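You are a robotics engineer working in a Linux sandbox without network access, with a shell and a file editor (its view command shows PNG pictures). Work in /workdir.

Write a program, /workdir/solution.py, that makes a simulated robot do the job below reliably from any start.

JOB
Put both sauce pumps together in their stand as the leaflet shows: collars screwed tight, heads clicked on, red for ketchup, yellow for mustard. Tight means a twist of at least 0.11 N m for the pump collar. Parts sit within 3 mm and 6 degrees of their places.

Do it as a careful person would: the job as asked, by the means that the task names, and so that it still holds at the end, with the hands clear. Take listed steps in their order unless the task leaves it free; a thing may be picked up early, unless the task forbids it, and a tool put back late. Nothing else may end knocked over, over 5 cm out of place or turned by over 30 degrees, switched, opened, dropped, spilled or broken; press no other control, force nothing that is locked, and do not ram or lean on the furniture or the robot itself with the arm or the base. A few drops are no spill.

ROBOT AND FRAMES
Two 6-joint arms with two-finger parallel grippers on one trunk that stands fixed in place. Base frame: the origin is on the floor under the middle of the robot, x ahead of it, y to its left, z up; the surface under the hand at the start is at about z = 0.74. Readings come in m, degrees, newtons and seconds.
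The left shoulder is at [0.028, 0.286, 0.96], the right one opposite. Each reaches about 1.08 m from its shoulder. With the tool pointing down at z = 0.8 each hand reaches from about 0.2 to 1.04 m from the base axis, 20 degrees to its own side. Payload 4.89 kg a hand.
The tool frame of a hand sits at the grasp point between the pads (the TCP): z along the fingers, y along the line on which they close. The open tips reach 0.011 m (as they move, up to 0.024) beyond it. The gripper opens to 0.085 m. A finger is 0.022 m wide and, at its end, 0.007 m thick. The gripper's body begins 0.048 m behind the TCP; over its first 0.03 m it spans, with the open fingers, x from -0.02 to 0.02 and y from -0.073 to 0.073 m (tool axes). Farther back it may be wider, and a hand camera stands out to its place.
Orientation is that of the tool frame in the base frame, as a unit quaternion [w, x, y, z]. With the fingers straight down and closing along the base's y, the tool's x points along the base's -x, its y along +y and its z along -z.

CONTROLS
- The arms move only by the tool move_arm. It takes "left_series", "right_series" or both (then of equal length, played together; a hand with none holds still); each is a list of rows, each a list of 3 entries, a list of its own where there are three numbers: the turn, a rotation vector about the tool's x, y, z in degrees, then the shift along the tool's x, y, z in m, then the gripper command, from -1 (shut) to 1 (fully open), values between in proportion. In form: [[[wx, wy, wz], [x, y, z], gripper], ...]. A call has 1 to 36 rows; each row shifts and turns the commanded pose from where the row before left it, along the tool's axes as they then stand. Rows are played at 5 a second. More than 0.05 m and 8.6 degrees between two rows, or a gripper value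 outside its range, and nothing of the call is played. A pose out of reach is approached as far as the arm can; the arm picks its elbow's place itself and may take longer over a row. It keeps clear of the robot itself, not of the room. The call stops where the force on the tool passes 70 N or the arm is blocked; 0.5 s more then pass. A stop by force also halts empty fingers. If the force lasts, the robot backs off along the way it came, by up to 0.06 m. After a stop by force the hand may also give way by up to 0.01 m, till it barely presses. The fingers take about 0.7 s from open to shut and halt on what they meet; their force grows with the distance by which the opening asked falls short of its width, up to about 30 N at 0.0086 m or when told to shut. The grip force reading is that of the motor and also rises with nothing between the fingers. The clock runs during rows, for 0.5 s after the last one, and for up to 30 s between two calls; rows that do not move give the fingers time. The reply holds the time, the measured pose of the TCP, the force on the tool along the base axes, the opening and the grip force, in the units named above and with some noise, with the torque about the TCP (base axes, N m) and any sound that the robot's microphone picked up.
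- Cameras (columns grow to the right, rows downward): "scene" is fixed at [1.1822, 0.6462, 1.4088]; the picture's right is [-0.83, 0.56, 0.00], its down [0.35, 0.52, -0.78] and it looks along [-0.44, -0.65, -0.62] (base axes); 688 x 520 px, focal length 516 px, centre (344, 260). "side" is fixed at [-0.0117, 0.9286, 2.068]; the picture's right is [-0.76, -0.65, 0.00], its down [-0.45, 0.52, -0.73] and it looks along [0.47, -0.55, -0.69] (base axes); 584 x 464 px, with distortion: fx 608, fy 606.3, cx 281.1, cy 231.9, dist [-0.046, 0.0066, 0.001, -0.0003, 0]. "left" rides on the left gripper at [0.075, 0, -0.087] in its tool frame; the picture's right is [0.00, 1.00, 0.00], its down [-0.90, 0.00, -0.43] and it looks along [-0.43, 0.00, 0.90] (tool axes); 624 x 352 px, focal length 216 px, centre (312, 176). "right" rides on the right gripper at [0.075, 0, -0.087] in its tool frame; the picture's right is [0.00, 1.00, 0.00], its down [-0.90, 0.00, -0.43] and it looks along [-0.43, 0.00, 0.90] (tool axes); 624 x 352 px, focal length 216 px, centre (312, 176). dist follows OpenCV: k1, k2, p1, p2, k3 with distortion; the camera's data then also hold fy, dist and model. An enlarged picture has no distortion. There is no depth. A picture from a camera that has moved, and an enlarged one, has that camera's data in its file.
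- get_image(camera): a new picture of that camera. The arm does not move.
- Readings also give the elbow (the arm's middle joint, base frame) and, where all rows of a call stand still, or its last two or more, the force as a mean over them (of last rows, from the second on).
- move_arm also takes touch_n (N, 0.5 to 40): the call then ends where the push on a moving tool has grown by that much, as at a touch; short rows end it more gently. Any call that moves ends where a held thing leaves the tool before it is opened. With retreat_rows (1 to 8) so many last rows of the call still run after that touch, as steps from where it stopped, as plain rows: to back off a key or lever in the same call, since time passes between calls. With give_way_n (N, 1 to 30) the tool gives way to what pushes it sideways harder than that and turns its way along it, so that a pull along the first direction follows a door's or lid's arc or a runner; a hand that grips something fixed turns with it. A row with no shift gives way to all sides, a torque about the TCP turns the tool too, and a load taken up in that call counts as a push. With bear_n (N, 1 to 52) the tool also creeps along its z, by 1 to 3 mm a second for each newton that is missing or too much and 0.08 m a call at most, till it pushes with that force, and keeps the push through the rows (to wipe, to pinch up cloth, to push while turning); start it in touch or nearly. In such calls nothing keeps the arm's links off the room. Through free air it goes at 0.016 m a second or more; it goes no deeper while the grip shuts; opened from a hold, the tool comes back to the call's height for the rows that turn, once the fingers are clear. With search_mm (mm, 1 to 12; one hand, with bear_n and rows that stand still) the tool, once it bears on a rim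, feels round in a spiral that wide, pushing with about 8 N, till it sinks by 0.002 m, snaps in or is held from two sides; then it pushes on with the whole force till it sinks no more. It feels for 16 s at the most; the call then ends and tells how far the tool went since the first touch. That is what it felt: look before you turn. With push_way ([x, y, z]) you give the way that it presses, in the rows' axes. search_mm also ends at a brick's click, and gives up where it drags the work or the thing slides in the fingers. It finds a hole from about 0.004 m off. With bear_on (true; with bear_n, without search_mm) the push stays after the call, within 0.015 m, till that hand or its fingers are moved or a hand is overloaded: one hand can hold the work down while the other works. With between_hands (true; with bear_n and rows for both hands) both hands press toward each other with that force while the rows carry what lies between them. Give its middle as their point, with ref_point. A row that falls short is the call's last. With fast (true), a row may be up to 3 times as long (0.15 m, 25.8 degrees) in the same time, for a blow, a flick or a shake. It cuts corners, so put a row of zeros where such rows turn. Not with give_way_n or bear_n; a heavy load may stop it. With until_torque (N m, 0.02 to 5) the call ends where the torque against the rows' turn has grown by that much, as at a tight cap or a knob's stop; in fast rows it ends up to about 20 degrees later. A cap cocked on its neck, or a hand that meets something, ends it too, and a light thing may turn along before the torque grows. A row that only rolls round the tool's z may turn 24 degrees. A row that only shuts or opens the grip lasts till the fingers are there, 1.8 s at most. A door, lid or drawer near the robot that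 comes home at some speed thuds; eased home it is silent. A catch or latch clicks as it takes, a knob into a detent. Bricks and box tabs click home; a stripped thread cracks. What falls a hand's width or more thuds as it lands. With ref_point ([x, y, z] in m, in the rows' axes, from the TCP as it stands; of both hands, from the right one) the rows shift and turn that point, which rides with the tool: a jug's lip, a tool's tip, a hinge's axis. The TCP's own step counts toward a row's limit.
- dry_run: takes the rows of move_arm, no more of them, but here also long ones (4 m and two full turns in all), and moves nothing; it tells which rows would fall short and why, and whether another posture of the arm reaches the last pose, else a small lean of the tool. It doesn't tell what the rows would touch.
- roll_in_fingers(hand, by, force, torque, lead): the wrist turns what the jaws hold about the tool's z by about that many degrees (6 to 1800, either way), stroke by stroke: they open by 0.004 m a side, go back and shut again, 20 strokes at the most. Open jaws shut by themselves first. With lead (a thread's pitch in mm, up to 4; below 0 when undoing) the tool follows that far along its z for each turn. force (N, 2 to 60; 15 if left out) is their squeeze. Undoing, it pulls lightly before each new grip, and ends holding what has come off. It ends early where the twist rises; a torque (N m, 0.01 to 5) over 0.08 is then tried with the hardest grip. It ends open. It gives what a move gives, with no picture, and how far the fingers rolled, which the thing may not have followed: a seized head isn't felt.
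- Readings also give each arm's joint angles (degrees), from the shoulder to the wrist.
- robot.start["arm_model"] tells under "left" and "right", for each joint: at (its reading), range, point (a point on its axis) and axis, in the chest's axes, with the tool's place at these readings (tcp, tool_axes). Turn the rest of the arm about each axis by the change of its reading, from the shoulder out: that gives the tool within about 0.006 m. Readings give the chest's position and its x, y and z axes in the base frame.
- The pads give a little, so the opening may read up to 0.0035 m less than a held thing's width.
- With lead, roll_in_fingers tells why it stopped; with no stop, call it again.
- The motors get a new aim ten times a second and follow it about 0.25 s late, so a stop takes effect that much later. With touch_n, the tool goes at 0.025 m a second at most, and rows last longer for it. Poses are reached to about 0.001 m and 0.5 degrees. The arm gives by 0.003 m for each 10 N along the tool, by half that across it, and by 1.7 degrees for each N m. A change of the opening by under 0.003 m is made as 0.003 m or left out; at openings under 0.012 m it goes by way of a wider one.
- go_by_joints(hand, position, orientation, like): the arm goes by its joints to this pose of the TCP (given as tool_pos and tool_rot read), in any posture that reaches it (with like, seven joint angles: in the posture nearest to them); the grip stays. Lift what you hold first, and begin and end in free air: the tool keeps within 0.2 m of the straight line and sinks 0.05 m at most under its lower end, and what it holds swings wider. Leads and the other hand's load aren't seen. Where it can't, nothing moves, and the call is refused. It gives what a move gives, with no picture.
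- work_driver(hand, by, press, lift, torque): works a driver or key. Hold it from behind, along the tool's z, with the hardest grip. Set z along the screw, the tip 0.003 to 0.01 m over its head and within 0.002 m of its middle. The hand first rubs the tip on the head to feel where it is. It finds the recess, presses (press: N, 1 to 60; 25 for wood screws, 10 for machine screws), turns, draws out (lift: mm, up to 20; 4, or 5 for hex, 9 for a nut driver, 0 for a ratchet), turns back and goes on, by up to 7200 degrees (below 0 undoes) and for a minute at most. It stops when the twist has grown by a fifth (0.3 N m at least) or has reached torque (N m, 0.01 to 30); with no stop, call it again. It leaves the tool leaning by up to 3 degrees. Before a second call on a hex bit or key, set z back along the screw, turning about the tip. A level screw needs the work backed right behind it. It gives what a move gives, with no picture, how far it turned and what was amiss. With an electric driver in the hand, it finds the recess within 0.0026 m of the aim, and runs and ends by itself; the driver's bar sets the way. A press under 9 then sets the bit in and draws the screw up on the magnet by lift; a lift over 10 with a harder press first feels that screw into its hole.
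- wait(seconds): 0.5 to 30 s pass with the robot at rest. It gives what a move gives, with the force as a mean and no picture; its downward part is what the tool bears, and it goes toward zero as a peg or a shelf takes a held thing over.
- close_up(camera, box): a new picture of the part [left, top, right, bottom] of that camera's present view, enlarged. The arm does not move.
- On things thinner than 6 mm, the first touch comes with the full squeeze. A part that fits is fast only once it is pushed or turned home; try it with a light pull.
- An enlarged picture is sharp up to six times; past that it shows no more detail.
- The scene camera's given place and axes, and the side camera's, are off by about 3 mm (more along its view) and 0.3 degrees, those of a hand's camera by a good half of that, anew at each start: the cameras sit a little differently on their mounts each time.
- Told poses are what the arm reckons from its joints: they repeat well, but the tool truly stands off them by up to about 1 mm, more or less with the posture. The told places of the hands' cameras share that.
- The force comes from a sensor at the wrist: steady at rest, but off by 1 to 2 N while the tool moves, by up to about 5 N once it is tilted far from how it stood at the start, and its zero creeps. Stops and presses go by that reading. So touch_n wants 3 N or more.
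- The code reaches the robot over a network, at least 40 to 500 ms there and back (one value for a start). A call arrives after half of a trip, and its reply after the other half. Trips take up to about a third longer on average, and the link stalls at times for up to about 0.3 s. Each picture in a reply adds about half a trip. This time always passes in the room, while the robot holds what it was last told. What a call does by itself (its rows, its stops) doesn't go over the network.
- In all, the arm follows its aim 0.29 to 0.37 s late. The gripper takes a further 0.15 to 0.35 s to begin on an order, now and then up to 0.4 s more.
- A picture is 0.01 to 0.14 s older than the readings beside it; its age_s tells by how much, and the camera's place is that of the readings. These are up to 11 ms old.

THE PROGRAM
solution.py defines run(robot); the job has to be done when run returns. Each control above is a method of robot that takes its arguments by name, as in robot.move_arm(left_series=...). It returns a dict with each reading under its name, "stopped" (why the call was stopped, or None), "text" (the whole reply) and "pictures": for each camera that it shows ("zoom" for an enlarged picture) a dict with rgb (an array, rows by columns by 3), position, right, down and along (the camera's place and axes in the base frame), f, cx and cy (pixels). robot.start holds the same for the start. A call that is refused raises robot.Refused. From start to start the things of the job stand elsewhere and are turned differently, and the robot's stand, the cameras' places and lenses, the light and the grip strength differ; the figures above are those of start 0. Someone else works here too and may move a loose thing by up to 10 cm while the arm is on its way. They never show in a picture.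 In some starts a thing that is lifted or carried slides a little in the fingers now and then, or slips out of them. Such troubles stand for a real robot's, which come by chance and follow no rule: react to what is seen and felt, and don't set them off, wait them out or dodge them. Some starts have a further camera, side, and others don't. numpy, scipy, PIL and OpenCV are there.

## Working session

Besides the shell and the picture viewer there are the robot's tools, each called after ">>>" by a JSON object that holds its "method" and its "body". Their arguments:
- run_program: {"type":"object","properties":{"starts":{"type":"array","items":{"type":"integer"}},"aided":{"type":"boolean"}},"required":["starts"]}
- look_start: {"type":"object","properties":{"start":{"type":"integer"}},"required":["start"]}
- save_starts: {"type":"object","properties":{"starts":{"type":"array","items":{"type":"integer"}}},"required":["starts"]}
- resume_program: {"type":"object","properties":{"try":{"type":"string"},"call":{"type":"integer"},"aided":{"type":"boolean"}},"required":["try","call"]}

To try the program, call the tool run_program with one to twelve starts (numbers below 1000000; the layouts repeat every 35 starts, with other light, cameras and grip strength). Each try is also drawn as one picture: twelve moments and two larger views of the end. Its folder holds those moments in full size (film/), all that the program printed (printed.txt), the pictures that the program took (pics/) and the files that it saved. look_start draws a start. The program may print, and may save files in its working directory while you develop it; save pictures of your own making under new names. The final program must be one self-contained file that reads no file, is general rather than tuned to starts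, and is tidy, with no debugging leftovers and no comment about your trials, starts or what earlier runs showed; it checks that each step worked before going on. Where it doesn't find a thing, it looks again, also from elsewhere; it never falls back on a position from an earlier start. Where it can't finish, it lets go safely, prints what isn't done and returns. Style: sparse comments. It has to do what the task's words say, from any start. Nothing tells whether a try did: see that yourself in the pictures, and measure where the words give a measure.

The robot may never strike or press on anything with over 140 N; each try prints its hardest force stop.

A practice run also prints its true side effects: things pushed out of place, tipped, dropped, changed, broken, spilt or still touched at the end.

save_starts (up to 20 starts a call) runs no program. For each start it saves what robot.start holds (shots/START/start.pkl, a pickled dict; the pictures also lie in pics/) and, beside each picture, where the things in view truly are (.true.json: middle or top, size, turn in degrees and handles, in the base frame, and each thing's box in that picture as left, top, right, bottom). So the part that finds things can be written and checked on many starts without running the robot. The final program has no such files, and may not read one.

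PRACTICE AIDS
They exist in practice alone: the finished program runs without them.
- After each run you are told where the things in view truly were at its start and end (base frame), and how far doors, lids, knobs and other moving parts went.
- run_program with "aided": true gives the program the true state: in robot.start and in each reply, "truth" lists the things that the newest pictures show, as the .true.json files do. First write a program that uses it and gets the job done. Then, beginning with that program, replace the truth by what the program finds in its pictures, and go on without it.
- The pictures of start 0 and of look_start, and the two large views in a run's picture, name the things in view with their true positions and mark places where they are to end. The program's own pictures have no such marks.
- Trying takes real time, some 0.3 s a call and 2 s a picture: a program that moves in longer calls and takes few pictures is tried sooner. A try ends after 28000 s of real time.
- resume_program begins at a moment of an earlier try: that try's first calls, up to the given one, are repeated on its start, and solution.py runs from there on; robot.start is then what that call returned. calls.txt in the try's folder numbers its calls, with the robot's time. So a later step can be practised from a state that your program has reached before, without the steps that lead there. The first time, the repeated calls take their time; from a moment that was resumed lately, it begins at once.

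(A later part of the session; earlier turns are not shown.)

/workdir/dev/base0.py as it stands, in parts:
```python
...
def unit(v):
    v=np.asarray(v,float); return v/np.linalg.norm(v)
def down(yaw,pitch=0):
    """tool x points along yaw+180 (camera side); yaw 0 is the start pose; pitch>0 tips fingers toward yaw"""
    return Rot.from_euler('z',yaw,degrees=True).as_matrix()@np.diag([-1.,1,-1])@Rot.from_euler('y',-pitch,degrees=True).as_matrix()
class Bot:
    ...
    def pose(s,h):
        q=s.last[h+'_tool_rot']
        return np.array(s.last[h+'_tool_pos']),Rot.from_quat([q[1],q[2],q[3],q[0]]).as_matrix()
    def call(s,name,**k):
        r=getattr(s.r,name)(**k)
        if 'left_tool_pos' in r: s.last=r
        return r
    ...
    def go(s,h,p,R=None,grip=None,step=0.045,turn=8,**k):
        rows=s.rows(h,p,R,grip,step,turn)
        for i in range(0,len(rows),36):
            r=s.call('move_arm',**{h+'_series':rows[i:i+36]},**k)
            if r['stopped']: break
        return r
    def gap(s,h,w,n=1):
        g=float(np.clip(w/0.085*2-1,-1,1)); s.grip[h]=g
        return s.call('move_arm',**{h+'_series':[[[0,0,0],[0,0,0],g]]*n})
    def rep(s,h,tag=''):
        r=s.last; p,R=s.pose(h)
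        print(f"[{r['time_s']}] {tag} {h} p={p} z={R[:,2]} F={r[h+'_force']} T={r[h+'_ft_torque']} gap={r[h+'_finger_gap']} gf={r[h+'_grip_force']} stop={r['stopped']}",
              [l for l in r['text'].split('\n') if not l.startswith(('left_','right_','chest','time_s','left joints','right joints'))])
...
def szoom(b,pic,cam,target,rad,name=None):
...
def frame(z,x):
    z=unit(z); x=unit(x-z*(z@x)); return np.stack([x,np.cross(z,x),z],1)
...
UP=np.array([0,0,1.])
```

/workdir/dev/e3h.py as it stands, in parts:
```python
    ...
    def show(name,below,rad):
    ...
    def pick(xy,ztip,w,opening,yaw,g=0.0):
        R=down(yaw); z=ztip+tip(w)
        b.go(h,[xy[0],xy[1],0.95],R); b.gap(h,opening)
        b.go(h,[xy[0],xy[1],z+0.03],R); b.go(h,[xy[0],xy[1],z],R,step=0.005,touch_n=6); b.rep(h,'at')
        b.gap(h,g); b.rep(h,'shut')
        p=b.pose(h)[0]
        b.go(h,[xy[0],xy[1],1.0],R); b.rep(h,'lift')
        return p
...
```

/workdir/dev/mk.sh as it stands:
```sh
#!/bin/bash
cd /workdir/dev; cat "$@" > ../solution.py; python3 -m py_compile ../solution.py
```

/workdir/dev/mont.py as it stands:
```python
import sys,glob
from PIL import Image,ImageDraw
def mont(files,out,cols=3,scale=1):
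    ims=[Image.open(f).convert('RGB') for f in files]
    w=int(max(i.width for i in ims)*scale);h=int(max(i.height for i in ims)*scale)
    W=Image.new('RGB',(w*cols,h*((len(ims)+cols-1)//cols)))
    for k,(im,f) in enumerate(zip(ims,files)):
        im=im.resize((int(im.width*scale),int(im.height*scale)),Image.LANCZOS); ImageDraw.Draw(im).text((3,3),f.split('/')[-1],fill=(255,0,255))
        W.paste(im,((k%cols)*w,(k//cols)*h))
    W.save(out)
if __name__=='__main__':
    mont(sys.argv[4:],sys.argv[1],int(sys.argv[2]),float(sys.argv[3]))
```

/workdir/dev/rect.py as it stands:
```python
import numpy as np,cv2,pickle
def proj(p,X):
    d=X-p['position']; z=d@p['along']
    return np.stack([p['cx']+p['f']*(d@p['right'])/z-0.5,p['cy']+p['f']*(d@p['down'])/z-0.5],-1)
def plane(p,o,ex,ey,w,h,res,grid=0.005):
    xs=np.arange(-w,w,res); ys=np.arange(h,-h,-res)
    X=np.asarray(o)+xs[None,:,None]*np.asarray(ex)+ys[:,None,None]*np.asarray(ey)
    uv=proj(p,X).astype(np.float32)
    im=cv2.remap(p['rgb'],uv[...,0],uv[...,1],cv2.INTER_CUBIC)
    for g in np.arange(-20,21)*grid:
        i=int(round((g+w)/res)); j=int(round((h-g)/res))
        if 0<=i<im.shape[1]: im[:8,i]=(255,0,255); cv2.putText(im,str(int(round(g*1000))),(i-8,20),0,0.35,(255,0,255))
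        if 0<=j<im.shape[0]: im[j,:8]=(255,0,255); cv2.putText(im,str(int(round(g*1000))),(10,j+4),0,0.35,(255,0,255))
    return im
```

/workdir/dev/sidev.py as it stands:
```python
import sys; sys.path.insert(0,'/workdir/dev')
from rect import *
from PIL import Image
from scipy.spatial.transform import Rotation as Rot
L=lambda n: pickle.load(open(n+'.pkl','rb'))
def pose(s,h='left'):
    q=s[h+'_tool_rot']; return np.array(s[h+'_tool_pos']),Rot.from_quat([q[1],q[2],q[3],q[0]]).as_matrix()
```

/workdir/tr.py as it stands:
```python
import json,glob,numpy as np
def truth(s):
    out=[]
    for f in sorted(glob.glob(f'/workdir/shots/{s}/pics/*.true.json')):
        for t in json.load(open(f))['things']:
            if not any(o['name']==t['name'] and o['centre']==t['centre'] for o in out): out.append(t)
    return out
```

>>> {"method": "resume_program", "body": {"try": "009_start0", "call": 132, "aided": true}}

```text
start 0: the program ran to its end; ended at 308 s after 58 calls; force stops 0; side effects: ketchup barrel is still touched; picture: runs/011_start0/film.png
truly, at the start (base frame, m): sauce pump stand middle [0.755, -0.042, 0.765], turned -107.0 degrees; sauce jar middle [0.965, 0.309, 0.79], turned 76.0 degrees; steel jar cover middle [0.93, 0.175, 0.759], turned -90.0 degrees; pump barrel middle [0.803, 0.284, 0.801], turned 2.0 degrees; valve ball middle [0.814, 0.201, 0.756], turned -21.0 degrees; pump spring middle [0.846, 0.344, 0.773], turned -174.0 degrees; pump plunger middle [0.858, 0.27, 0.787], turned -95.0 degrees; sauce jar middle [0.977, -0.455, 0.79], turned -55.0 degrees; steel jar cover middle [0.928, -0.266, 0.759], turned -15.0 degrees; pump barrel middle [0.843, -0.443, 0.801], turned 75.0 degrees; valve ball middle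 [0.831, -0.205, 0.748], turned -21.0 degrees; pump spring middle [0.666, -0.456, 0.75], turned 79.0 degrees; pump plunger middle [0.807, -0.168, 0.748], turned 1.0 degrees; pump collar middle [0.696, 0.241, 0.754], turned 86.0 degrees; red pump head middle [0.732, 0.329, 0.759], turned -91.0 degrees; pump collar middle [0.72, -0.319, 0.756], turned 151.0 degrees
truly, at the end (base frame, m): sauce pump stand middle [0.755, -0.042, 0.765], turned -107.0 degrees; sauce jar middle [0.772, 0.015, 0.79], turned 78.0 degrees; steel jar cover middle [0.772, 0.016, 0.838], turned -90.0 degrees; pump barrel middle [0.771, 0.016, 0.817], turned -25.0 degrees; pump plunger middle [0.772, 0.016, 0.876], turned -105.0 degrees; sauce jar middle [0.977, -0.455, 0.79], turned -55.0 degrees; steel jar cover middle [0.928, -0.266, 0.759], turned -15.0 degrees; pump barrel middle [0.843, -0.443, 0.801], turned 75.0 degrees; valve ball middle [0.831, -0.205, 0.748], turned -21.0 degrees; pump spring middle [0.666, -0.456, 0.75], turned 79.0 degrees; pump plunger middle [0.807, -0.168, 0.748], turned 1.0 degrees; pump collar middle [0.696, 0.241, 0.754], turned 86.0 degrees; red pump head middle [0.732, 0.329, 0.759], turned -91.0 degrees; pump collar middle [0.771, 0.016, 0.867], turned 146.0 degrees; yellow pump head middle [0.758, -0.427, 0.759], turned -40.0 degrees; blue drying board middle [0.845, 0.235, 0.753], turned -90.0 degrees
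 0.867, 152.0, 0)]
[295.1] back right p=[0.7723 0.0131 0.8918] z=[-0.0027 -0.0036 -1.    ] F=[-0.5, 0.8, 0.1] T=[-0.13, -0.06, 0.02] gap=0.05 gf=0.1 stop=None []
[297.1] shut right p=[0.7723 0.0132 0.8919] z=[-0.0027 -0.0036 -1.    ] F=[-0.6, 0.5, 2.6] T=[-0.11, -0.05, 0.02] gap=0.0393 gf=29.6 stop=None []
[298.3] turn right p=[0.7725 0.0135 0.8919] z=[-0.003  -0.0033 -1.    ] F=[1.4, 3.9, 1.2] T=[-0.1, -0.1, -0.15] gap=0.0384 gf=26.9 stop=stopped in row 3 (right hand): the torque grew by the amount asked; the commanded pose is now the measured one ['stopped in row 3 (right hand): the torque grew by the amount asked; the commanded pose is now the measured one']
-127.9
[298.3]  left p=[0.7714 0.0244 0.8531] z=[-0.004  -0.9905 -0.1378] F=[0.4, -3.2, 3.1] T=[0.42, 0.13, -0.16] gap=0.0441 gf=29.6 stop=stopped in row 3 (right hand): the torque grew by the amount asked; the commanded pose is now the measured one ['stopped in row 3 (right hand): the torque grew by the amount asked; the commanded pose is now the measured one']
      [(' stand', 0.765, -107.0, 0), ('ce jar', 0.79, 79.0, 0), (' cover', 0.838, -90.0, 0), ('barrel', 0.817, -19.0, 0), ('collar', 0.867, 151.0, 0)]
[301.1] back right p=[0.7722 0.0135 0.8911] z=[ 0.0013 -0.0043 -1.    ] F=[-0.6, 1.0, 0.3] T=[-0.14, -0.07, 0.01] gap=0.0504 gf=0.0 stop=None []
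[303.3] shut right p=[0.7724 0.0139 0.8916] z=[ 0.002  -0.0004 -1.    ] F=[0.1, 3.6, 1.1] T=[-0.18, -0.12, 0.01] gap=0.0393 gf=30.2 stop=None []
[304.6] turn right p=[0.7726 0.0149 0.8919] z=[ 0.0006  0.0019 -1.    ] F=[0.3, 5.9, 0.6] T=[-0.07, -0.1, -0.19] gap=0.038 gf=29.9 stop=stopped in row 3 (right hand): the torque grew by the amount asked; the commanded pose is now the measured one ['stopped in row 3 (right hand): the torque grew by the amount asked; the commanded pose is now the measured one']
-123.2
[304.6]  left p=[0.771  0.0243 0.8533] z=[-0.0048 -0.9906 -0.1367] F=[2.3, -6.2, 3.2] T=[0.48, 0.12, -0.11] gap=0.0443 gf=30.1 stop=stopped in row 3 (right hand): the torque grew by the amount asked; the commanded pose is now the measured one ['stopped in row 3 (right hand): the torque grew by the amount asked; the commanded pose is now the measured one']
      [(' stand', 0.765, -107.0, 0), ('ce jar', 0.79, 78.0, 0), (' cover', 0.838, -90.0, 0), ('barrel', 0.817, -24.0, 0), ('collar', 0.867, 146.0, 0)]
[307.8] back right p=[0.7723 0.0113 0.8918] z=[ 0.0003  0.002  -1.    ] F=[-0.4, 0.4, -0.1] T=[-0.07, -0.05, 0.02] gap=0.0504 gf=0.3 stop=None []
```

```bash
cd /workdir/runs/011_start0; cut -c1-205 printed.txt | grep -v back | head -52;  python3 ../../dev/mont.py /tmp/b.png 3 0.9 c?.png h?.png
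```

```text
[208.2]  left p=[0.7494 0.1593 0.9999] z=[ 0.0014 -0.0014 -1.    ] F=[-0.3, -0.2, -0.3] T=[0.01, -0.03, 0.0] gap=0.0853 gf=0.0 stop=None []
[212.7]  left p=[0.7696 0.1199 0.9305] z=[-0.0041 -0.9905 -0.1376] F=[2.2, -1.1, 3.6] T=[0.48, 0.15, -0.31] gap=0.0624 gf=0.1 stop=None []
[-6.0, 45.8, 0.0, 80.3, 88.3, 10.0, -128.2] [0.364, 0.445, 1.256]
[214.0]  left p=[0.7715 0.0848 0.8617] z=[ 0.0039 -0.9902 -0.1397] F=[1.6, -0.5, 3.4] T=[0.45, 0.14, -0.21] gap=0.0624 gf=0.0 stop=None []
[-3.1, 53.3, 0.0, 83.2, 116.4, 8.5, -110.2] [0.4009, 0.4319, 1.214]
[217.2]  left p=[0.7721 0.0255 0.8524] z=[ 0.0049 -0.9903 -0.1387] F=[2.3, -1.1, 3.7] T=[0.5, 0.16, -0.31] gap=0.0624 gf=0.1 stop=None []
[1.7, 60.8, 0.0, 80.1, 154.0, 8.2, -76.6] [0.4298, 0.4022, 1.1681]
[219.4] shut left p=[0.7719 0.0257 0.8529] z=[ 0.0026 -0.9901 -0.1407] F=[2.6, -0.5, 3.5] T=[0.46, 0.17, -0.29] gap=0.0437 gf=29.6 stop=None []
      [(' stand', 0.765, -107.0, 0), ('ce jar', 0.79, 79.0, 0), (' cover', 0.838, -90.0, 0), ('barrel', 0.817, -17.0, 0), ('collar', 0.873, 150.0, 0)]
[225.5]  right p=[0.7718 0.0131 0.9599] z=[-0.0003 -0.002  -1.    ] F=[-0.9, 1.3, -0.3] T=[-0.2, -0.13, 0.01] gap=0.0552 gf=0.1 stop=None []
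[229.1]  right p=[0.7719 0.013  0.891 ] z=[-0.0023 -0.0016 -1.    ] F=[-0.3, 0.6, 0.7] T=[-0.08, -0.03, 0.0] gap=0.0552 gf=0.0 stop=None []
[231.6] shut right p=[0.7716 0.0126 0.8912] z=[ 0.0003  0.002  -1.    ] F=[-1.0, 0.1, -0.2] T=[-0.07, -0.16, 0.01] gap=0.0397 gf=29.7 stop=None []
[235.2] turn right p=[0.772  0.0127 0.8901] z=[ 0.0003 -0.002  -1.    ] F=[-0.1, 0.2, 0.4] T=[-0.05, 0.0, 0.02] gap=0.0397 gf=29.3 stop=None []
2.3
[235.2]  left p=[0.7718 0.0255 0.8529] z=[ 0.0008 -0.9901 -0.1407] F=[2.3, -1.2, 3.4] T=[0.46, 0.16, -0.36] gap=0.0437 gf=29.1 stop=None []
      [(' stand', 0.765, -107.0, 0), ('ce jar', 0.79, 79.0, 0), (' cover', 0.838, -90.0, 0), ('barrel', 0.817, -16.0, 0), ('collar', 0.872, 10.0, 0)]
[243.7] shut right p=[0.7716 0.0126 0.8917] z=[ 0.0003  0.002  -1.    ] F=[0.1, 0.8, 0.0] T=[-0.13, -0.05, 0.01] gap=0.0389 gf=28.9 stop=None []
[247.3] turn right p=[0.7718 0.0127 0.8903] z=[-0.0003  0.002  -1.    ] F=[-0.9, 1.4, 0.4] T=[-0.21, -0.13, 0.02] gap=0.0389 gf=29.4 stop=None []
2.1
[247.3]  left p=[0.7716 0.0255 0.8529] z=[-0.0003 -0.9902 -0.1396] F=[2.3, -1.1, 3.3] T=[0.43, 0.15, -0.37] gap=0.0437 gf=29.3 stop=None []
      [(' stand', 0.765, -107.0, 0), ('ce jar', 0.79, 79.0, 0), (' cover', 0.838, -90.0, 0), ('barrel', 0.817, -16.0, 0), ('collar', 0.871, -129.0, 0)]
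[255.3] shut right p=[0.7721 0.0129 0.8918] z=[ 0.0007  0.0039 -1.    ] F=[-0.6, 0.1, 0.8] T=[-0.13, -0.1, 0.02] gap=0.038 gf=29.3 stop=None []
[258.9] turn right p=[0.7717 0.0129 0.8906] z=[ 0.001  -0.0059 -1.    ] F=[-0.7, 0.5, 0.0] T=[-0.07, -0.04, 0.03] gap=0.038 gf=30.1 stop=None []
2.4
[258.9]  left p=[0.7717 0.0255 0.8529] z=[ 0.0008 -0.9901 -0.1407] F=[2.6, -1.2, 3.4] T=[0.46, 0.16, -0.34] gap=0.0433 gf=29.2 stop=None []
      [(' stand', 0.765, -107.0, 0), ('ce jar', 0.79, 79.0, 0), (' cover', 0.838, -90.0, 0), ('barrel', 0.817, -16.0, 0), ('collar', 0.87, 91.0, 0)]
[267.0] shut right p=[0.772  0.0128 0.8907] z=[ 0.0007  0.0039 -1.    ] F=[-0.2, 1.5, -0.2] T=[-0.21, -0.04, 0.02] gap=0.0384 gf=29.4 stop=None []
[270.6] turn right p=[0.7716 0.0129 0.8898] z=[ 0.0036  0.0027 -1.    ] F=[-0.6, 1.2, 0.5] T=[-0.22, -0.05, 0.04] gap=0.0384 gf=29.4 stop=None []
1.9
[270.6]  left p=[0.7716 0.0255 0.853 ] z=[ 0.0017 -0.9902 -0.1397] F=[2.2, -1.2, 4.4] T=[0.54, 0.14, -0.29] gap=0.0433 gf=28.8 stop=None []
      [(' stand', 0.765, -107.0, 0), ('ce jar', 0.79, 79.0, 0), (' cover', 0.838, -90.0, 0), ('barrel', 0.817, -15.0, 0), ('collar', 0.869, -49.0, 0)]
[278.6] shut right p=[0.7723 0.0128 0.8914] z=[ 0. -0. -1.] F=[-0.4, 0.6, 0.1] T=[-0.1, -0.05, 0.01] gap=0.0393 gf=29.7 stop=None []
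[282.2] turn right p=[0.7714 0.0127 0.89  ] z=[-0.0007  0.0039 -1.    ] F=[-0.9, 0.5, 0.3] T=[-0.13, -0.06, 0.1] gap=0.0393 gf=29.2 stop=None []
2.0
[282.2]  left p=[0.7716 0.0254 0.8529] z=[-0.0003 -0.9902 -0.1396] F=[2.2, -0.2, 4.0] T=[0.53, 0.14, -0.34] gap=0.0433 gf=28.5 stop=None []
      [(' stand', 0.765, -107.0, 0), ('ce jar', 0.79, 79.0, 0), (' cover', 0.838, -90.0, 0), ('barrel', 0.817, -15.0, 0), ('collar', 0.867, 171.0, 0)]
[290.6] shut right p=[0.7721 0.013  0.8917] z=[-0.0027 -0.0036 -1.    ] F=[-0.4, -0.2, 0.5] T=[-0.08, -0.01, 0.03] gap=0.0397 gf=30.2 stop=None []
[292.1] turn right p=[0.7722 0.0131 0.8917] z=[-0.0052 -0.0023 -1.    ] F=[0.4, 1.9, 0.3] T=[-0.19, -0.06, -0.03] gap=0.0397 gf=29.8 stop=stopped in row 3 (right hand): the torque grew by the amount asked;
-116.8
[292.1]  left p=[0.7716 0.0256 0.8531] z=[ 0.0008 -0.9901 -0.1407] F=[1.4, -1.7, 3.2] T=[0.45, 0.15, -0.17] gap=0.0433 gf=27.8 stop=stopped in row 3 (right hand): the torque grew by the amount asked; the c
      [(' stand', 0.765, -107.0, 0), ('ce jar', 0.79, 79.0, 0), (' cover', 0.838, -90.0, 0), ('barrel', 0.817, -14.0, 0), ('collar', 0.867, 152.0, 0)]
[297.1] shut right p=[0.7723 0.0132 0.8919] z=[-0.0027 -0.0036 -1.    ] F=[-0.6, 0.5, 2.6] T=[-0.11, -0.05, 0.02] gap=0.0393 gf=29.6 stop=None []
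[298.3] turn right p=[0.7725 0.0135 0.8919] z=[-0.003  -0.0033 -1.    ] F=[1.4, 3.9, 1.2] T=[-0.1, -0.1, -0.15] gap=0.0384 gf=26.9 stop=stopped in row 3 (right hand): the torque grew by the amount asked; t
-127.9
[298.3]  left p=[0.7714 0.0244 0.8531] z=[-0.004  -0.9905 -0.1378] F=[0.4, -3.2, 3.1] T=[0.42, 0.13, -0.16] gap=0.0441 gf=29.6 stop=stopped in row 3 (right hand): the torque grew by the amount asked; the c
      [(' stand', 0.765, -107.0, 0), ('ce jar', 0.79, 79.0, 0), (' cover', 0.838, -90.0, 0), ('barrel', 0.817, -19.0, 0), ('collar', 0.867, 151.0, 0)]
[303.3] shut right p=[0.7724 0.0139 0.8916] z=[ 0.002  -0.0004 -1.    ] F=[0.1, 3.6, 1.1] T=[-0.18, -0.12, 0.01] gap=0.0393 gf=30.2 stop=None []
[304.6] turn right p=[0.7726 0.0149 0.8919] z=[ 0.0006  0.0019 -1.    ] F=[0.3, 5.9, 0.6] T=[-0.07, -0.1, -0.19] gap=0.038 gf=29.9 stop=stopped in row 3 (right hand): the torque grew by the amount asked; t
-123.2
[304.6]  left p=[0.771  0.0243 0.8533] z=[-0.0048 -0.9906 -0.1367] F=[2.3, -6.2, 3.2] T=[0.48, 0.12, -0.11] gap=0.0443 gf=30.1 stop=stopped in row 3 (right hand): the torque grew by the amount asked; the c
      [(' stand', 0.765, -107.0, 0), ('ce jar', 0.79, 78.0, 0), (' cover', 0.838, -90.0, 0), ('barrel', 0.817, -24.0, 0), ('collar', 0.867, 146.0, 0)]
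```

View /tmp/b.png

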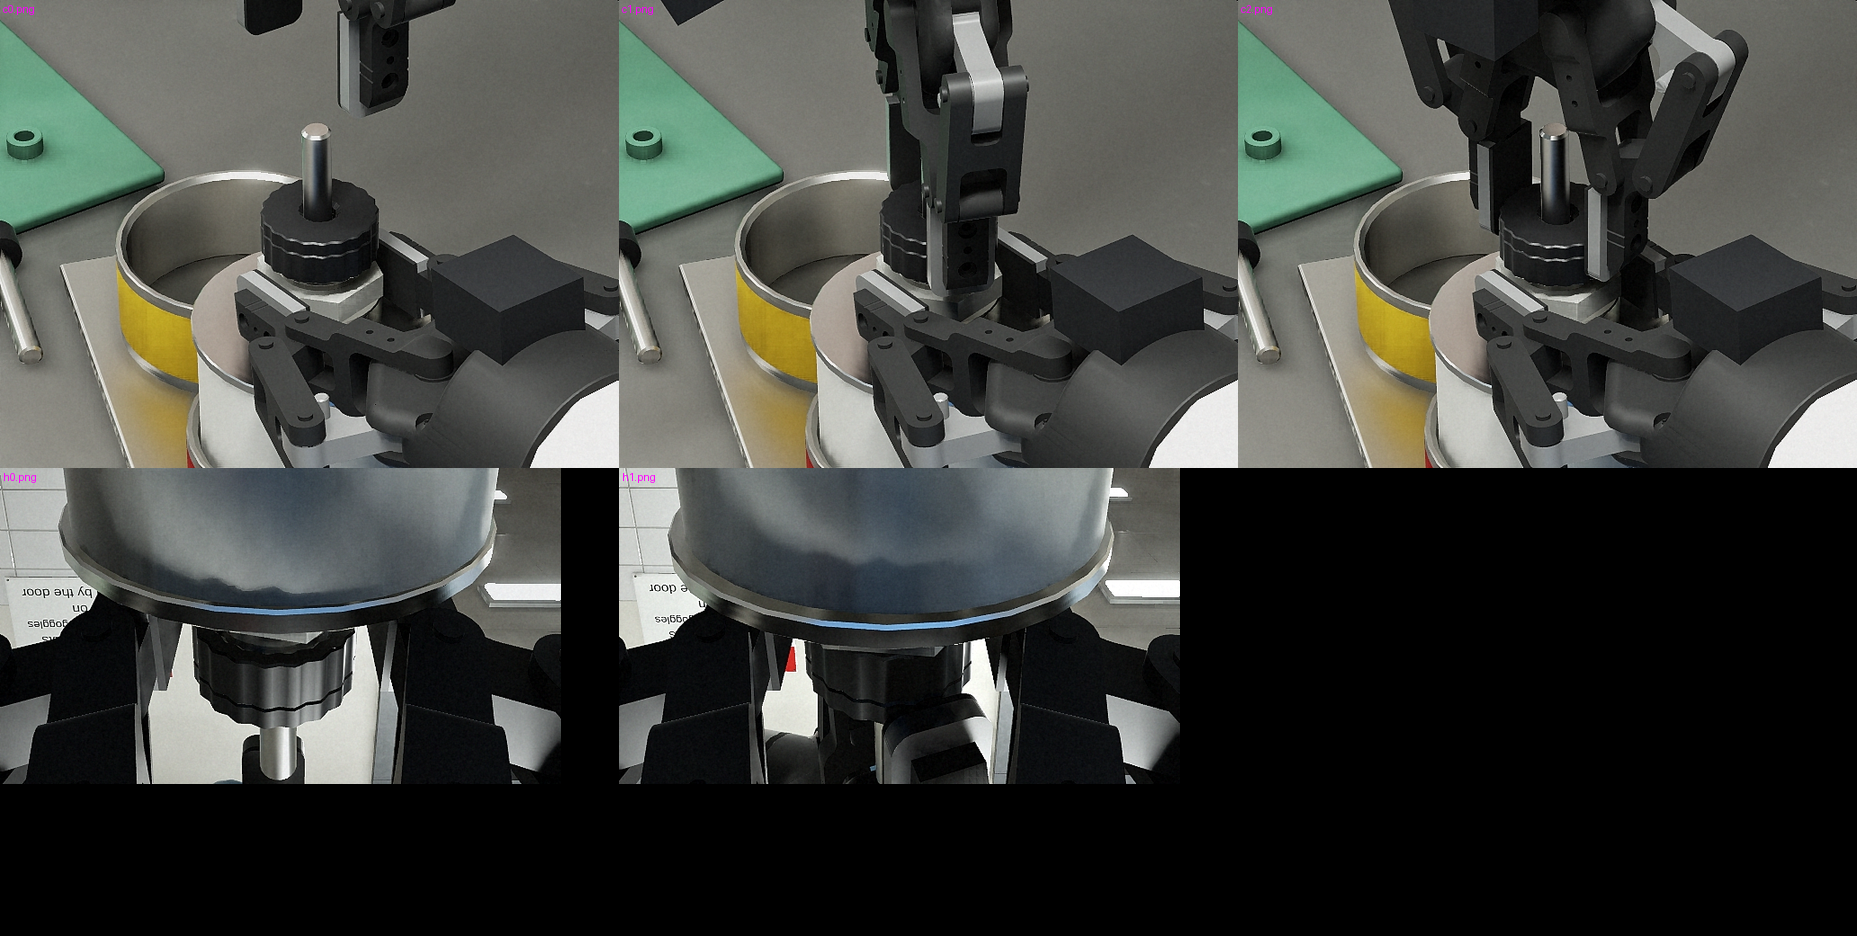

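```bash
cd /workdir/dev && grep -n "29[0-9]\.[0-9] s" ../runs/011_start0/calls.txt; grep -n "28[0-9]\.[0-9] s" ../runs/011_start0/calls.txt; cat > e8.py <<'EOF'
    h='right'; b.grip[h]=-1; b.grip['left']=-1; R=down(0)
    W=np.array([0.772,0.0133,0])
    N=['collar','barrel','plunger','head']
    def tr():
        r=b.call('get_image',camera='scene')
        print('     ',[(t['name'][-6:],t['centre'],t['yaw'],t['tilt']) for t in r['truth'] if abs(t['centre'][1]-0.013)<0.06 and any(n in t['name'] for n in N)])
    b.rep(h); tr()
    for i in range(12):
        b.call('move_arm',right_series=[[[0,0,3],[0,0,0],-1]]); t=[b.last['right_ft_torque'][2]]
        for k in range(2): t.append(b.call('wait',seconds=0.5)['right_ft_torque'][2])
        print(i,b.last['right_joint angles'][-1],t,b.last['left_finger_gap'])
        if np.mean(t)>0.3: break
    tr()
    b.gap(h,0.055); b.rep(h); tr()
    b.go(h,W+[0,0,1.0]); b.go(h,[0.6,-0.3,1.0],down(0))
    b.gap('left',0.062); p,R=b.pose('left'); b.go('left',p-R[:,2]*0.07); b.go('left',p-R[:,2]*0.07+UP*0.12)
    h='left'
    b.go(h,[0.74,0.25,1.0],down(-90)); b.go(h,[0.74,0.3,1.0],down(0))
    p=pick([0.7485,0.329],0.755,0.034,0.055,0)
    P=np.array([0.8,0.25,1.02]); d=unit(P-sc['position']); z=unit(np.array([0,0,-1.])+d*d[2])
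    show('head',0.015,0.04)
    R=frame(z,np.cross(d,z))
    if R[0,0]>0: R=frame(z,-np.cross(d,z))
    b.go(h,P,R); szoom(b,sc,'scene',P+z*0.015,0.05,'head_side2')
    R=down(-17)
    b.go(h,W+[0,0,1.0],R); b.go(h,W+[0,0,0.955],R); b.rep(h)
    b.go(h,W+[0,0,0.92],R,step=0.002,touch_n=4); b.rep(h,'touch'); tr()
    szoom(b,sc,'scene',W+[0,0,0.9],0.06,f'c0')
    for i in range(10):
        b.call('move_arm',left_series=[[[0,0,0],[0,0,0.0015],-1]]+[[[0,0,0],[0,0,0],-1]]*2); b.rep(h,'push'); tr()
        if b.last['left_force'][2]>35: break
    szoom(b,sc,'scene',W+[0,0,0.9],0.06,f'c1')
EOF
./mk.sh base0.py e3h.py e8.py
```

```text
175:175 290.6 s move_arm
176:176 292.1 s move_arm
177:177 292.3 s get_image
178:178 293.8 s move_arm
179:179 295.1 s move_arm
180:180 297.1 s move_arm
181:181 298.3 s move_arm
182:182 298.5 s get_image
171:171 282.2 s move_arm
172:172 282.3 s get_image
173:173 284.0 s move_arm
174:174 288.4 s move_arm
```

>>> {"method": "resume_program", "body": {"try": "011_start0", "call": 175, "aided": true}}

```text
start 0: the program ran to its end; ended at 377 s after 73 calls; force stops 0; side effects: ketchup head is still touched; picture: runs/012_start0/film.png
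truly, at the start (base frame, m): sauce pump stand middle [0.755, -0.042, 0.765], turned -107.0 degrees; sauce jar middle [0.965, 0.309, 0.79], turned 76.0 degrees; steel jar cover middle [0.93, 0.175, 0.759], turned -90.0 degrees; pump barrel middle [0.803, 0.284, 0.801], turned 2.0 degrees; valve ball middle [0.814, 0.201, 0.756], turned -21.0 degrees; pump spring middle [0.846, 0.344, 0.773], turned -174.0 degrees; pump plunger middle [0.858, 0.27, 0.787], turned -95.0 degrees; sauce jar middle [0.977, -0.455, 0.79], turned -55.0 degrees; steel jar cover middle [0.928, -0.266, 0.759], turned -15.0 degrees; pump barrel middle [0.843, -0.443, 0.801], turned 75.0 degrees; valve ball middle [0.831, -0.205, 0.748], turned -21.0 degrees; pump spring middle [0.666, -0.456, 0.75], turned 79.0 degrees; pump plunger middle [0.807, -0.168, 0.748], turned 1.0 degrees; pump collar middle [0.696, 0.241, 0.754], turned 86.0 degrees; red pump head middle [0.732, 0.329, 0.759], turned -91.0 degrees; pump collar middle [0.72, -0.319, 0.756], turned 151.0 degrees
truly, at the end (base frame, m): sauce pump stand middle [0.755, -0.042, 0.765], turned -107.0 degrees; sauce jar middle [0.773, 0.014, 0.79], turned 79.0 degrees; steel jar cover middle [0.772, 0.014, 0.838], turned -90.0 degrees; pump barrel middle [0.772, 0.013, 0.817], turned -15.0 degrees; pump plunger middle [0.773, 0.013, 0.875], turned -95.0 degrees; sauce jar middle [0.977, -0.455, 0.79], turned -55.0 degrees; steel jar cover middle [0.928, -0.266, 0.759], turned -15.0 degrees; pump barrel middle [0.843, -0.443, 0.801], turned 75.0 degrees; valve ball middle [0.831, -0.205, 0.748], turned -21.0 degrees; pump spring middle [0.666, -0.456, 0.75], turned 79.0 degrees; pump plunger middle [0.807, -0.168, 0.748], turned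 1.0 degrees; pump collar middle [0.696, 0.241, 0.754], turned 86.0 degrees; red pump head middle [0.758, 0.018, 0.915], turned -108.0 degrees; pump collar middle [0.772, 0.013, 0.867], turned 151.0 degrees; yellow pump head middle [0.758, -0.427, 0.759], turned -40.0 degrees; blue drying board middle [0.845, 0.235, 0.753], turned -90.0 degrees
3, 0.817], -15.0, 0), ('lunger', [0.773, 0.013, 0.875], -95.0, 1), ('p head', [0.757, 0.018, 0.922], -108.0, 0), ('collar', [0.772, 0.013, 0.867], 151.0, 0)]
[366.9] push left p=[0.7727 0.013  0.9401] z=[-0.0003 -0.002  -1.    ] F=[-1.0, 0.2, 7.0] T=[-0.02, -0.07, 0.0] gap=0.0336 gf=29.8 stop=None []
      [('barrel', [0.772, 0.013, 0.817], -15.0, 0), ('lunger', [0.773, 0.013, 0.875], -95.0, 1), ('p head', [0.758, 0.018, 0.921], -108.0, 0), ('collar', [0.772, 0.013, 0.867], 151.0, 0)]
[368.5] push left p=[0.7725 0.0132 0.9397] z=[ 0.0017 -0.0023 -1.    ] F=[-0.5, -0.3, 8.4] T=[0.03, -0.05, 0.0] gap=0.0336 gf=30.2 stop=None []
      [('barrel', [0.772, 0.013, 0.817], -15.0, 0), ('lunger', [0.773, 0.013, 0.875], -95.0, 1), ('p head', [0.757, 0.018, 0.921], -108.0, 0), ('collar', [0.772, 0.013, 0.867], 151.0, 0)]
[370.2] push left p=[0.7725 0.0131 0.939 ] z=[ 0.0017 -0.0023 -1.    ] F=[-0.9, -0.2, 10.7] T=[0.01, -0.07, 0.0] gap=0.0336 gf=29.6 stop=None []
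      [('barrel', [0.772, 0.013, 0.817], -15.0, 0), ('lunger', [0.773, 0.013, 0.875], -95.0, 1), ('p head', [0.758, 0.018, 0.92], -108.0, 0), ('collar', [0.772, 0.013, 0.867], 151.0, 0)]
[371.8] push left p=[0.7723 0.0133 0.9386] z=[ 0.0037 -0.0026 -1.    ] F=[-0.5, 0.1, 11.9] T=[-0.06, -0.07, 0.0] gap=0.0336 gf=29.3 stop=None []
      [('barrel', [0.772, 0.013, 0.817], -15.0, 0), ('lunger', [0.773, 0.013, 0.875], -95.0, 1), ('p head', [0.758, 0.018, 0.92], -108.0, 0), ('collar', [0.772, 0.013, 0.867], 151.0, 0)]
[373.5] push left p=[0.7728 0.013  0.9382] z=[ 0.0037 -0.0026 -1.    ] F=[-1.5, 0.4, 13.6] T=[-0.03, -0.03, 0.0] gap=0.0336 gf=29.7 stop=None []
      [('barrel', [0.772, 0.013, 0.817], -15.0, 0), ('lunger', [0.773, 0.013, 0.875], -95.0, 1), ('p head', [0.758, 0.018, 0.919], -108.0, 0), ('collar', [0.772, 0.013, 0.867], 151.0, 0)]
[375.1] push left p=[0.7727 0.0131 0.9377] z=[ 0.0037 -0.0026 -1.    ] F=[-0.9, 0.1, 15.4] T=[-0.03, -0.05, -0.01] gap=0.0336 gf=30.1 stop=None []
      [('barrel', [0.772, 0.013, 0.817], -15.0, 0), ('lunger', [0.773, 0.013, 0.875], -95.0, 1), ('p head', [0.758, 0.018, 0.919], -108.0, 0), ('collar', [0.772, 0.013, 0.867], 151.0, 0)]
[376.8] push left p=[0.7724 0.0134 0.9338] z=[ 0.0017 -0.0023 -1.    ] F=[-0.1, 0.0, 11.4] T=[-0.01, -0.05, 0.0] gap=0.0336 gf=29.8 stop=None ['heard: snap']
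      [('barrel', [0.772, 0.013, 0.817], -15.0, 0), ('lunger', [0.773, 0.013, 0.875], -95.0, 1), ('p head', [0.758, 0.018, 0.915], -108.0, 0), ('collar', [0.772, 0.013, 0.867], 151.0, 0)]
```

```bash
cd /workdir/runs/012_start0; cut -c1-235 printed.txt | head -36; python3 - <<'EOF'
import sys; sys.path.insert(0,'/workdir/dev')
from sidev import *
ims=[]
for n,below,rad,h,ax in [('head_side',0.015,0.03,'left',1),('head_side2',0.015,0.055,'left',0)]:
    p=L(n); P,R=pose(p['state'],h)
    im=plane(p,P+R[:,2]*below,R[:,ax],-R[:,2],rad,rad,2*rad/620,0.005 if rad<0.08 else 0.01)
    ims.append(cv2.resize(im,(620,620)))
for n in ['head_under','c0','c1']:
    ims.append(cv2.resize((255*(L(n)['rgb'][:,84:604]/255)**0.8).astype(np.uint8),(620,620)))
p=L('../005_start0/top_head'); ims.append(cv2.resize(plane(p,[0.7485,0.329,0.77],[0,1,0],[-1,0,0],0.055,0.055,0.11/620),(620,620)))
Image.fromarray(np.vstack([np.hstack(ims[:3]),np.hstack(ims[3:])])).save('/tmp/a.png')
EOF
```

```text
[291.8]  right p=[0.7723 0.013  0.8919] z=[-0.0027 -0.0036 -1.    ] F=[-0.3, -0.3, 0.2] T=[-0.08, 0.01, 0.04] gap=0.0397 gf=29.9 stop=None []
      [('barrel', [0.772, 0.013, 0.817], -15.0, 0), ('lunger', [0.773, 0.013, 0.876], -95.0, 1), ('collar', [0.772, 0.013, 0.867], 172.0, 0)]
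0 -135.3 [0.12, 0.12, 0.12] 0.0433
1 -132.3 [0.13, 0.14, 0.14] 0.0433
2 -129.1 [0.16, 0.17, 0.15] 0.0433
3 -126.2 [0.19, 0.13, 0.08] 0.0433
4 -123.3 [0.2, 0.21, 0.21] 0.0433
5 -120.1 [0.22, 0.22, 0.22] 0.0433
6 -117.3 [0.23, 0.34, 0.34] 0.0433
      [('barrel', [0.772, 0.013, 0.817], -15.0, 0), ('lunger', [0.773, 0.013, 0.876], -96.0, 1), ('collar', [0.772, 0.013, 0.867], 151.0, 0)]
[318.2]  right p=[0.7721 0.0125 0.8918] z=[-0.0051 -0.0024 -1.    ] F=[-0.7, 1.2, 0.4] T=[-0.17, -0.09, 0.02] gap=0.0556 gf=0.1 stop=None []
      [('barrel', [0.772, 0.013, 0.817], -15.0, 0), ('lunger', [0.772, 0.012, 0.876], -95.0, 1), ('collar', [0.772, 0.013, 0.867], 151.0, 0)]
[340.4] at left p=[0.7482 0.3288 0.7778] z=[ 0.006 -0.004 -1.   ] F=[-0.5, 0.1, 0.3] T=[-0.01, -0.07, 0.0] gap=0.0552 gf=0.0 stop=None []
[342.0] shut left p=[0.7482 0.3287 0.7778] z=[ 0.006 -0.004 -1.   ] F=[-0.4, 0.0, 0.7] T=[-0.01, -0.06, -0.01] gap=0.0336 gf=29.8 stop=None []
[343.8] lift left p=[0.7492 0.3295 1.0002] z=[ 0.  0. -1.] F=[-0.1, 0.1, -0.2] T=[-0.01, -0.01, -0.01] gap=0.0336 gf=30.0 stop=None []
[346.2] show left p=[0.8004 0.2498 1.0194] z=[ 0.4017  0.4144 -0.8167] F=[-1.4, -1.2, -1.6] T=[0.22, -0.22, -0.04] gap=0.0336 gf=29.8 stop=None []
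[349.0] show2 left p=[0.799  0.2499 1.0212] z=[ 0.6723  0.7053 -0.2248] F=[-3.4, -3.7, -1.7] T=[0.28, -0.22, -0.02] gap=0.0336 gf=30.3 stop=None []
[357.3]  left p=[0.7717 0.0137 0.9554] z=[-0.0023 -0.0017 -1.    ] F=[-0.3, -0.3, 0.1] T=[0.04, -0.04, 0.0] gap=0.0336 gf=30.2 stop=None []
[359.8] touch left p=[0.7725 0.0132 0.9429] z=[-0.0043 -0.0014 -1.    ] F=[-0.7, 0.1, 0.8] T=[-0.02, -0.07, -0.01] gap=0.0336 gf=30.1 stop=stopped in row 9 (left hand): the force on the tool changed by as much as was asked; the command
      [('barrel', [0.772, 0.013, 0.817], -15.0, 0), ('lunger', [0.773, 0.013, 0.876], -95.0, 1), ('p head', [0.757, 0.018, 0.924], -108.0, 0), ('collar', [0.772, 0.013, 0.867], 151.0, 0)]
[361.9] push left p=[0.7725 0.0131 0.9426] z=[-0.0023 -0.0017 -1.    ] F=[-0.9, 0.1, 3.1] T=[-0.02, -0.09, 0.0] gap=0.0336 gf=29.6 stop=None []
      [('barrel', [0.772, 0.013, 0.817], -15.0, 0), ('lunger', [0.773, 0.013, 0.876], -95.0, 1), ('p head', [0.757, 0.018, 0.924], -108.0, 0), ('collar', [0.772, 0.013, 0.867], 151.0, 0)]
[363.6] push left p=[0.7725 0.0127 0.9422] z=[-0.0023 -0.0017 -1.    ] F=[-1.3, 0.6, 4.3] T=[-0.08, -0.13, -0.01] gap=0.0336 gf=29.9 stop=None []
      [('barrel', [0.772, 0.013, 0.817], -15.0, 0), ('lunger', [0.773, 0.013, 0.876], -95.0, 1), ('p head', [0.758, 0.018, 0.923], -108.0, 0), ('collar', [0.772, 0.013, 0.867], 151.0, 0)]
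[365.2] push left p=[0.7721 0.0134 0.9414] z=[-0.0003 -0.002  -1.    ] F=[-0.3, 0.4, 5.8] T=[-0.07, -0.06, -0.01] gap=0.0336 gf=30.0 stop=None []
      [('barrel', [0.772, 0.013, 0.817], -15.0, 0), ('lunger', [0.773, 0.013, 0.875], -95.0, 1), ('p head', [0.757, 0.018, 0.922], -108.0, 0), ('collar', [0.772, 0.013, 0.867], 151.0, 0)]
[366.9] push left p=[0.7727 0.013  0.9401] z=[-0.0003 -0.002  -1.    ] F=[-1.0, 0.2, 7.0] T=[-0.02, -0.07, 0.0] gap=0.0336 gf=29.8 stop=None []
      [('barrel', [0.772, 0.013, 0.817], -15.0, 0), ('lunger', [0.773, 0.013, 0.875], -95.0, 1), ('p head', [0.758, 0.018, 0.921], -108.0, 0), ('collar', [0.772, 0.013, 0.867], 151.0, 0)]
[368.5] push left p=[0.7725 0.0132 0.9397] z=[ 0.0017 -0.0023 -1.    ] F=[-0.5, -0.3, 8.4] T=[0.03, -0.05, 0.0] gap=0.0336 gf=30.2 stop=None []
      [('barrel', [0.772, 0.013, 0.817], -15.0, 0), ('lunger', [0.773, 0.013, 0.875], -95.0, 1), ('p head', [0.757, 0.018, 0.921], -108.0, 0), ('collar', [0.772, 0.013, 0.867], 151.0, 0)]
[370.2] push left p=[0.7725 0.0131 0.939 ] z=[ 0.0017 -0.0023 -1.    ] F=[-0.9, -0.2, 10.7] T=[0.01, -0.07, 0.0] gap=0.0336 gf=29.6 stop=None []
      [('barrel', [0.772, 0.013, 0.817], -15.0, 0), ('lunger', [0.773, 0.013, 0.875], -95.0, 1), ('p head', [0.758, 0.018, 0.92], -108.0, 0), ('collar', [0.772, 0.013, 0.867], 151.0, 0)]
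[371.8] push left p=[0.7723 0.0133 0.9386] z=[ 0.0037 -0.0026 -1.    ] F=[-0.5, 0.1, 11.9] T=[-0.06, -0.07, 0.0] gap=0.0336 gf=29.3 stop=None []
      [('barrel', [0.772, 0.013, 0.817], -15.0, 0), ('lunger', [0.773, 0.013, 0.875], -95.0, 1), ('p head', [0.758, 0.018, 0.92], -108.0, 0), ('collar', [0.772, 0.013, 0.867], 151.0, 0)]
[373.5] push left p=[0.7728 0.013  0.9382] z=[ 0.0037 -0.0026 -1.    ] F=[-1.5, 0.4, 13.6] T=[-0.03, -0.03, 0.0] gap=0.0336 gf=29.7 stop=None []
      [('barrel', [0.772, 0.013, 0.817], -15.0, 0), ('lunger', [0.773, 0.013, 0.875], -95.0, 1), ('p head', [0.758, 0.018, 0.919], -108.0, 0), ('collar', [0.772, 0.013, 0.867], 151.0, 0)]
```

View /tmp/a.png

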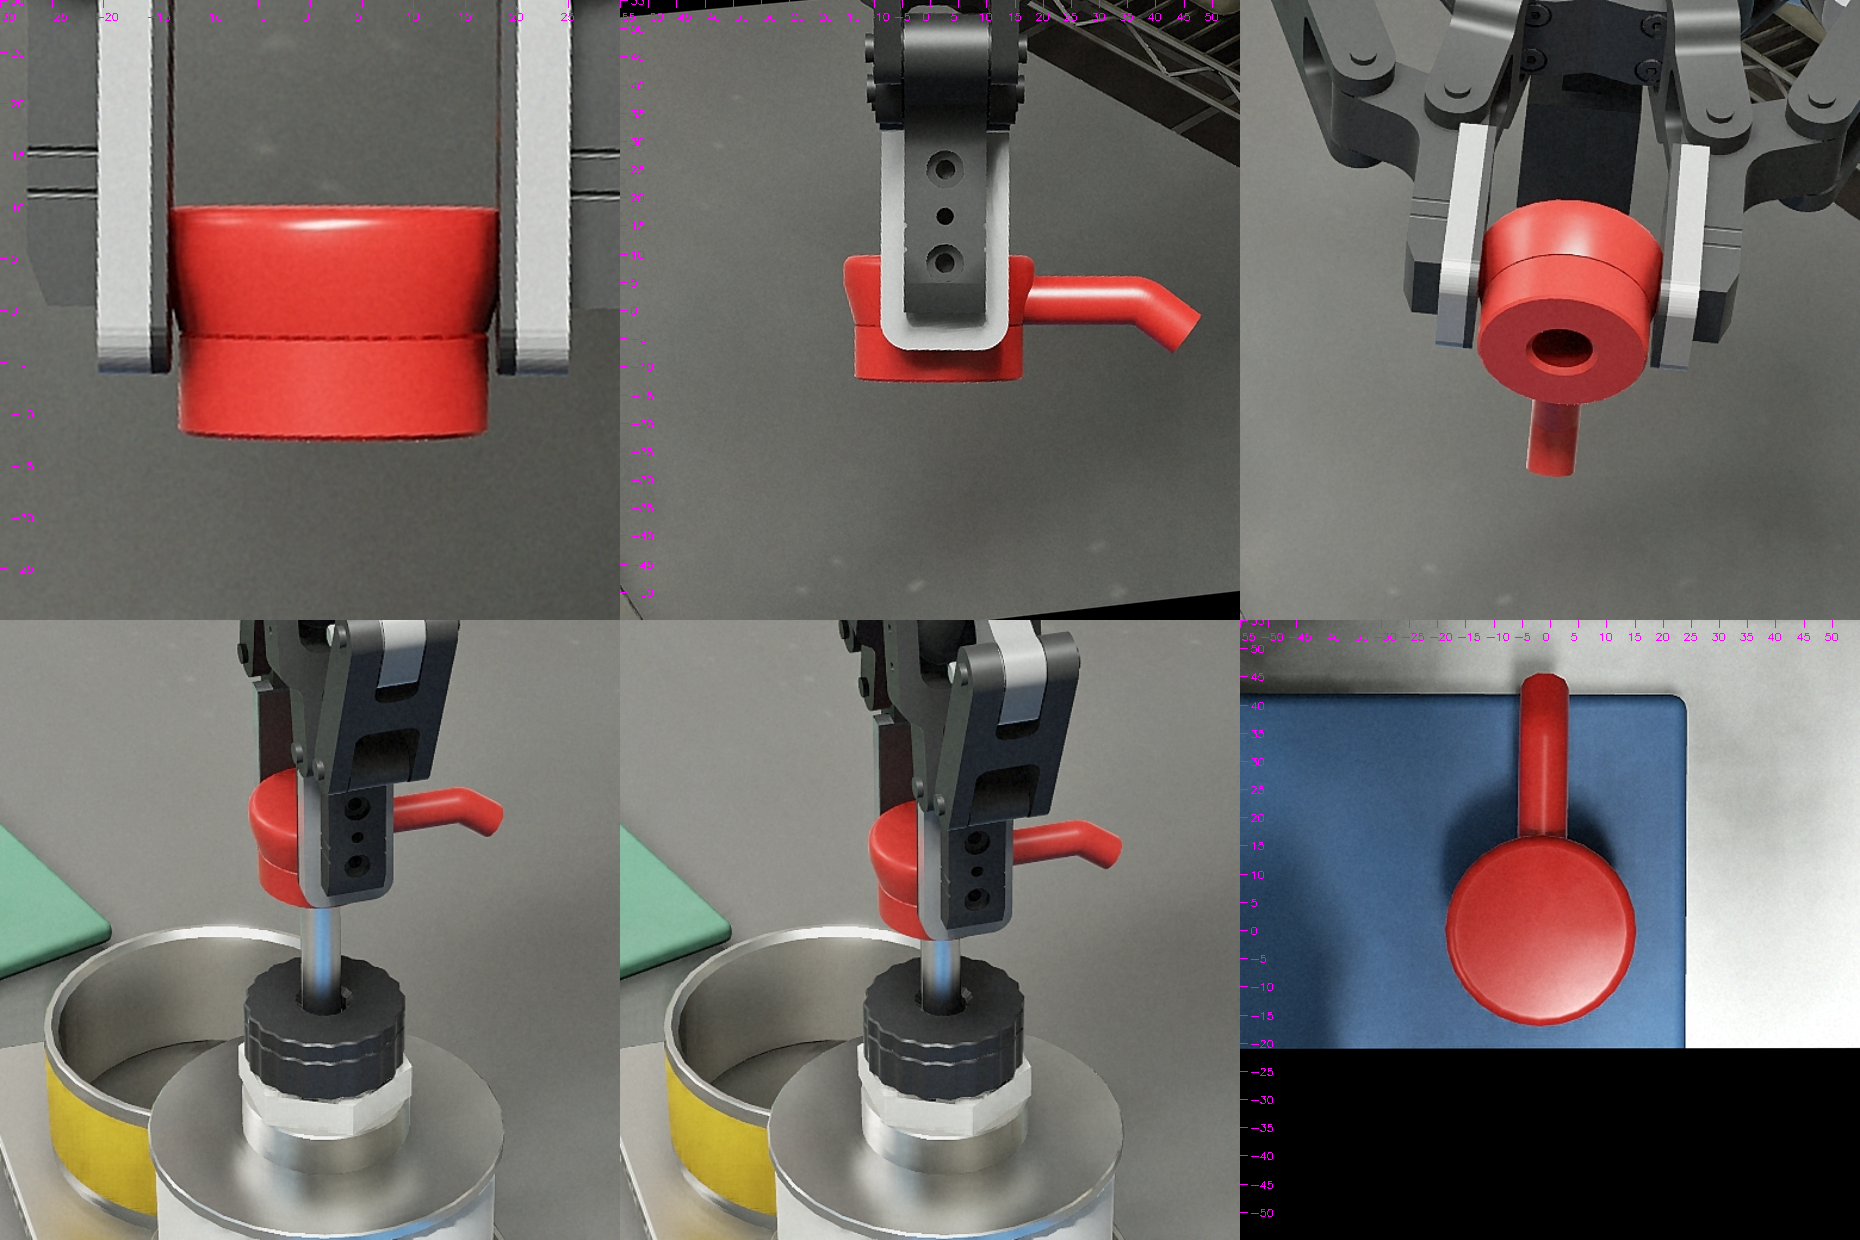

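```bash
cd /workdir && python3 - <<'EOF'
import json,numpy as np
def ray(f,u,v):
    c=json.load(open(f)); d=np.array(c['along'])+np.array(c['right'])*(u-c['cx'])/c['f']+np.array(c['down'])*(v-c['cy'])/c['f']
    return np.array(c['position']),d/np.linalg.norm(d)
def tri(*rs):
    A=sum(np.eye(3)-np.outer(d,d) for o,d in rs); b=sum((np.eye(3)-np.outer(d,d))@o for o,d in rs); return np.linalg.solve(A,b).round(3)
a='runs/003_start0/pics/006_left.json'; import glob
b=glob.glob('runs/004_start0/pics/00[1-9]_left.json')[0]
s='shots/0/pics/000_side.json'
print('bottom R',tri(ray(a,213,144),ray(b,180.5,123)))
print('bottom L',tri(ray(a,372,142),ray(b,393.5,118)))
print('top L',tri(ray(a,371,251),ray(b,391,266),ray(s,161,164)))
print('top R',tri(ray(a,222,254),ray(s,255,108)))
EOF
cd dev; python3 - <<'EOF'
import sys; sys.path.insert(0,'/workdir')
from tr import *
import cv2
from PIL import Image
S=330; W=np.full((7*235,5*400,3),255,np.uint8)
col={'sauce jar':(120,120,120),'steel jar cover':(0,150,200),'pump barrel':(0,0,0),'valve ball':(255,0,255),'pump spring':(0,160,0),'pump plunger':(0,0,255),'pump collar':(120,60,0),'red pump head':(255,0,0)}
for s in range(35):
    ox,oy=(s%5)*400,(s//5)*235
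    P=lambda x,y:(int(ox+200-y*S),int(oy+(1.13-x)*S))
    cv2.putText(W,str(s),(ox+5,oy+15),0,0.5,(0,0,0)); cv2.rectangle(W,(ox,oy),(ox+399,oy+234),(200,200,200))
    for t in truth(s):
        x,y,z=t['centre']
        if 'stand' in t['name']:
            a=np.radians(t['yaw']); 
            for k,c in((-1,(255,0,0)),(1,(220,180,0))): cv2.circle(W,P(x+k*.058*np.cos(a),y+k*.058*np.sin(a)),int(.049*S),c,2)
        else:
            cv2.circle(W,P(x,y),max(2,int(min(t['size'][:2])/2*S)),col[t['name']],-1 if t['tilt']>45 and 'ball' not in t['name'] else 1)
Image.fromarray(W).save('/tmp/a.png')
EOF
```

```text
bottom R [ 1.031 -0.325  0.737]
bottom L [0.989 0.092 0.757]
top L [1.153 0.102 1.01 ]
top R [ 1.162 -0.308  1.011]
```

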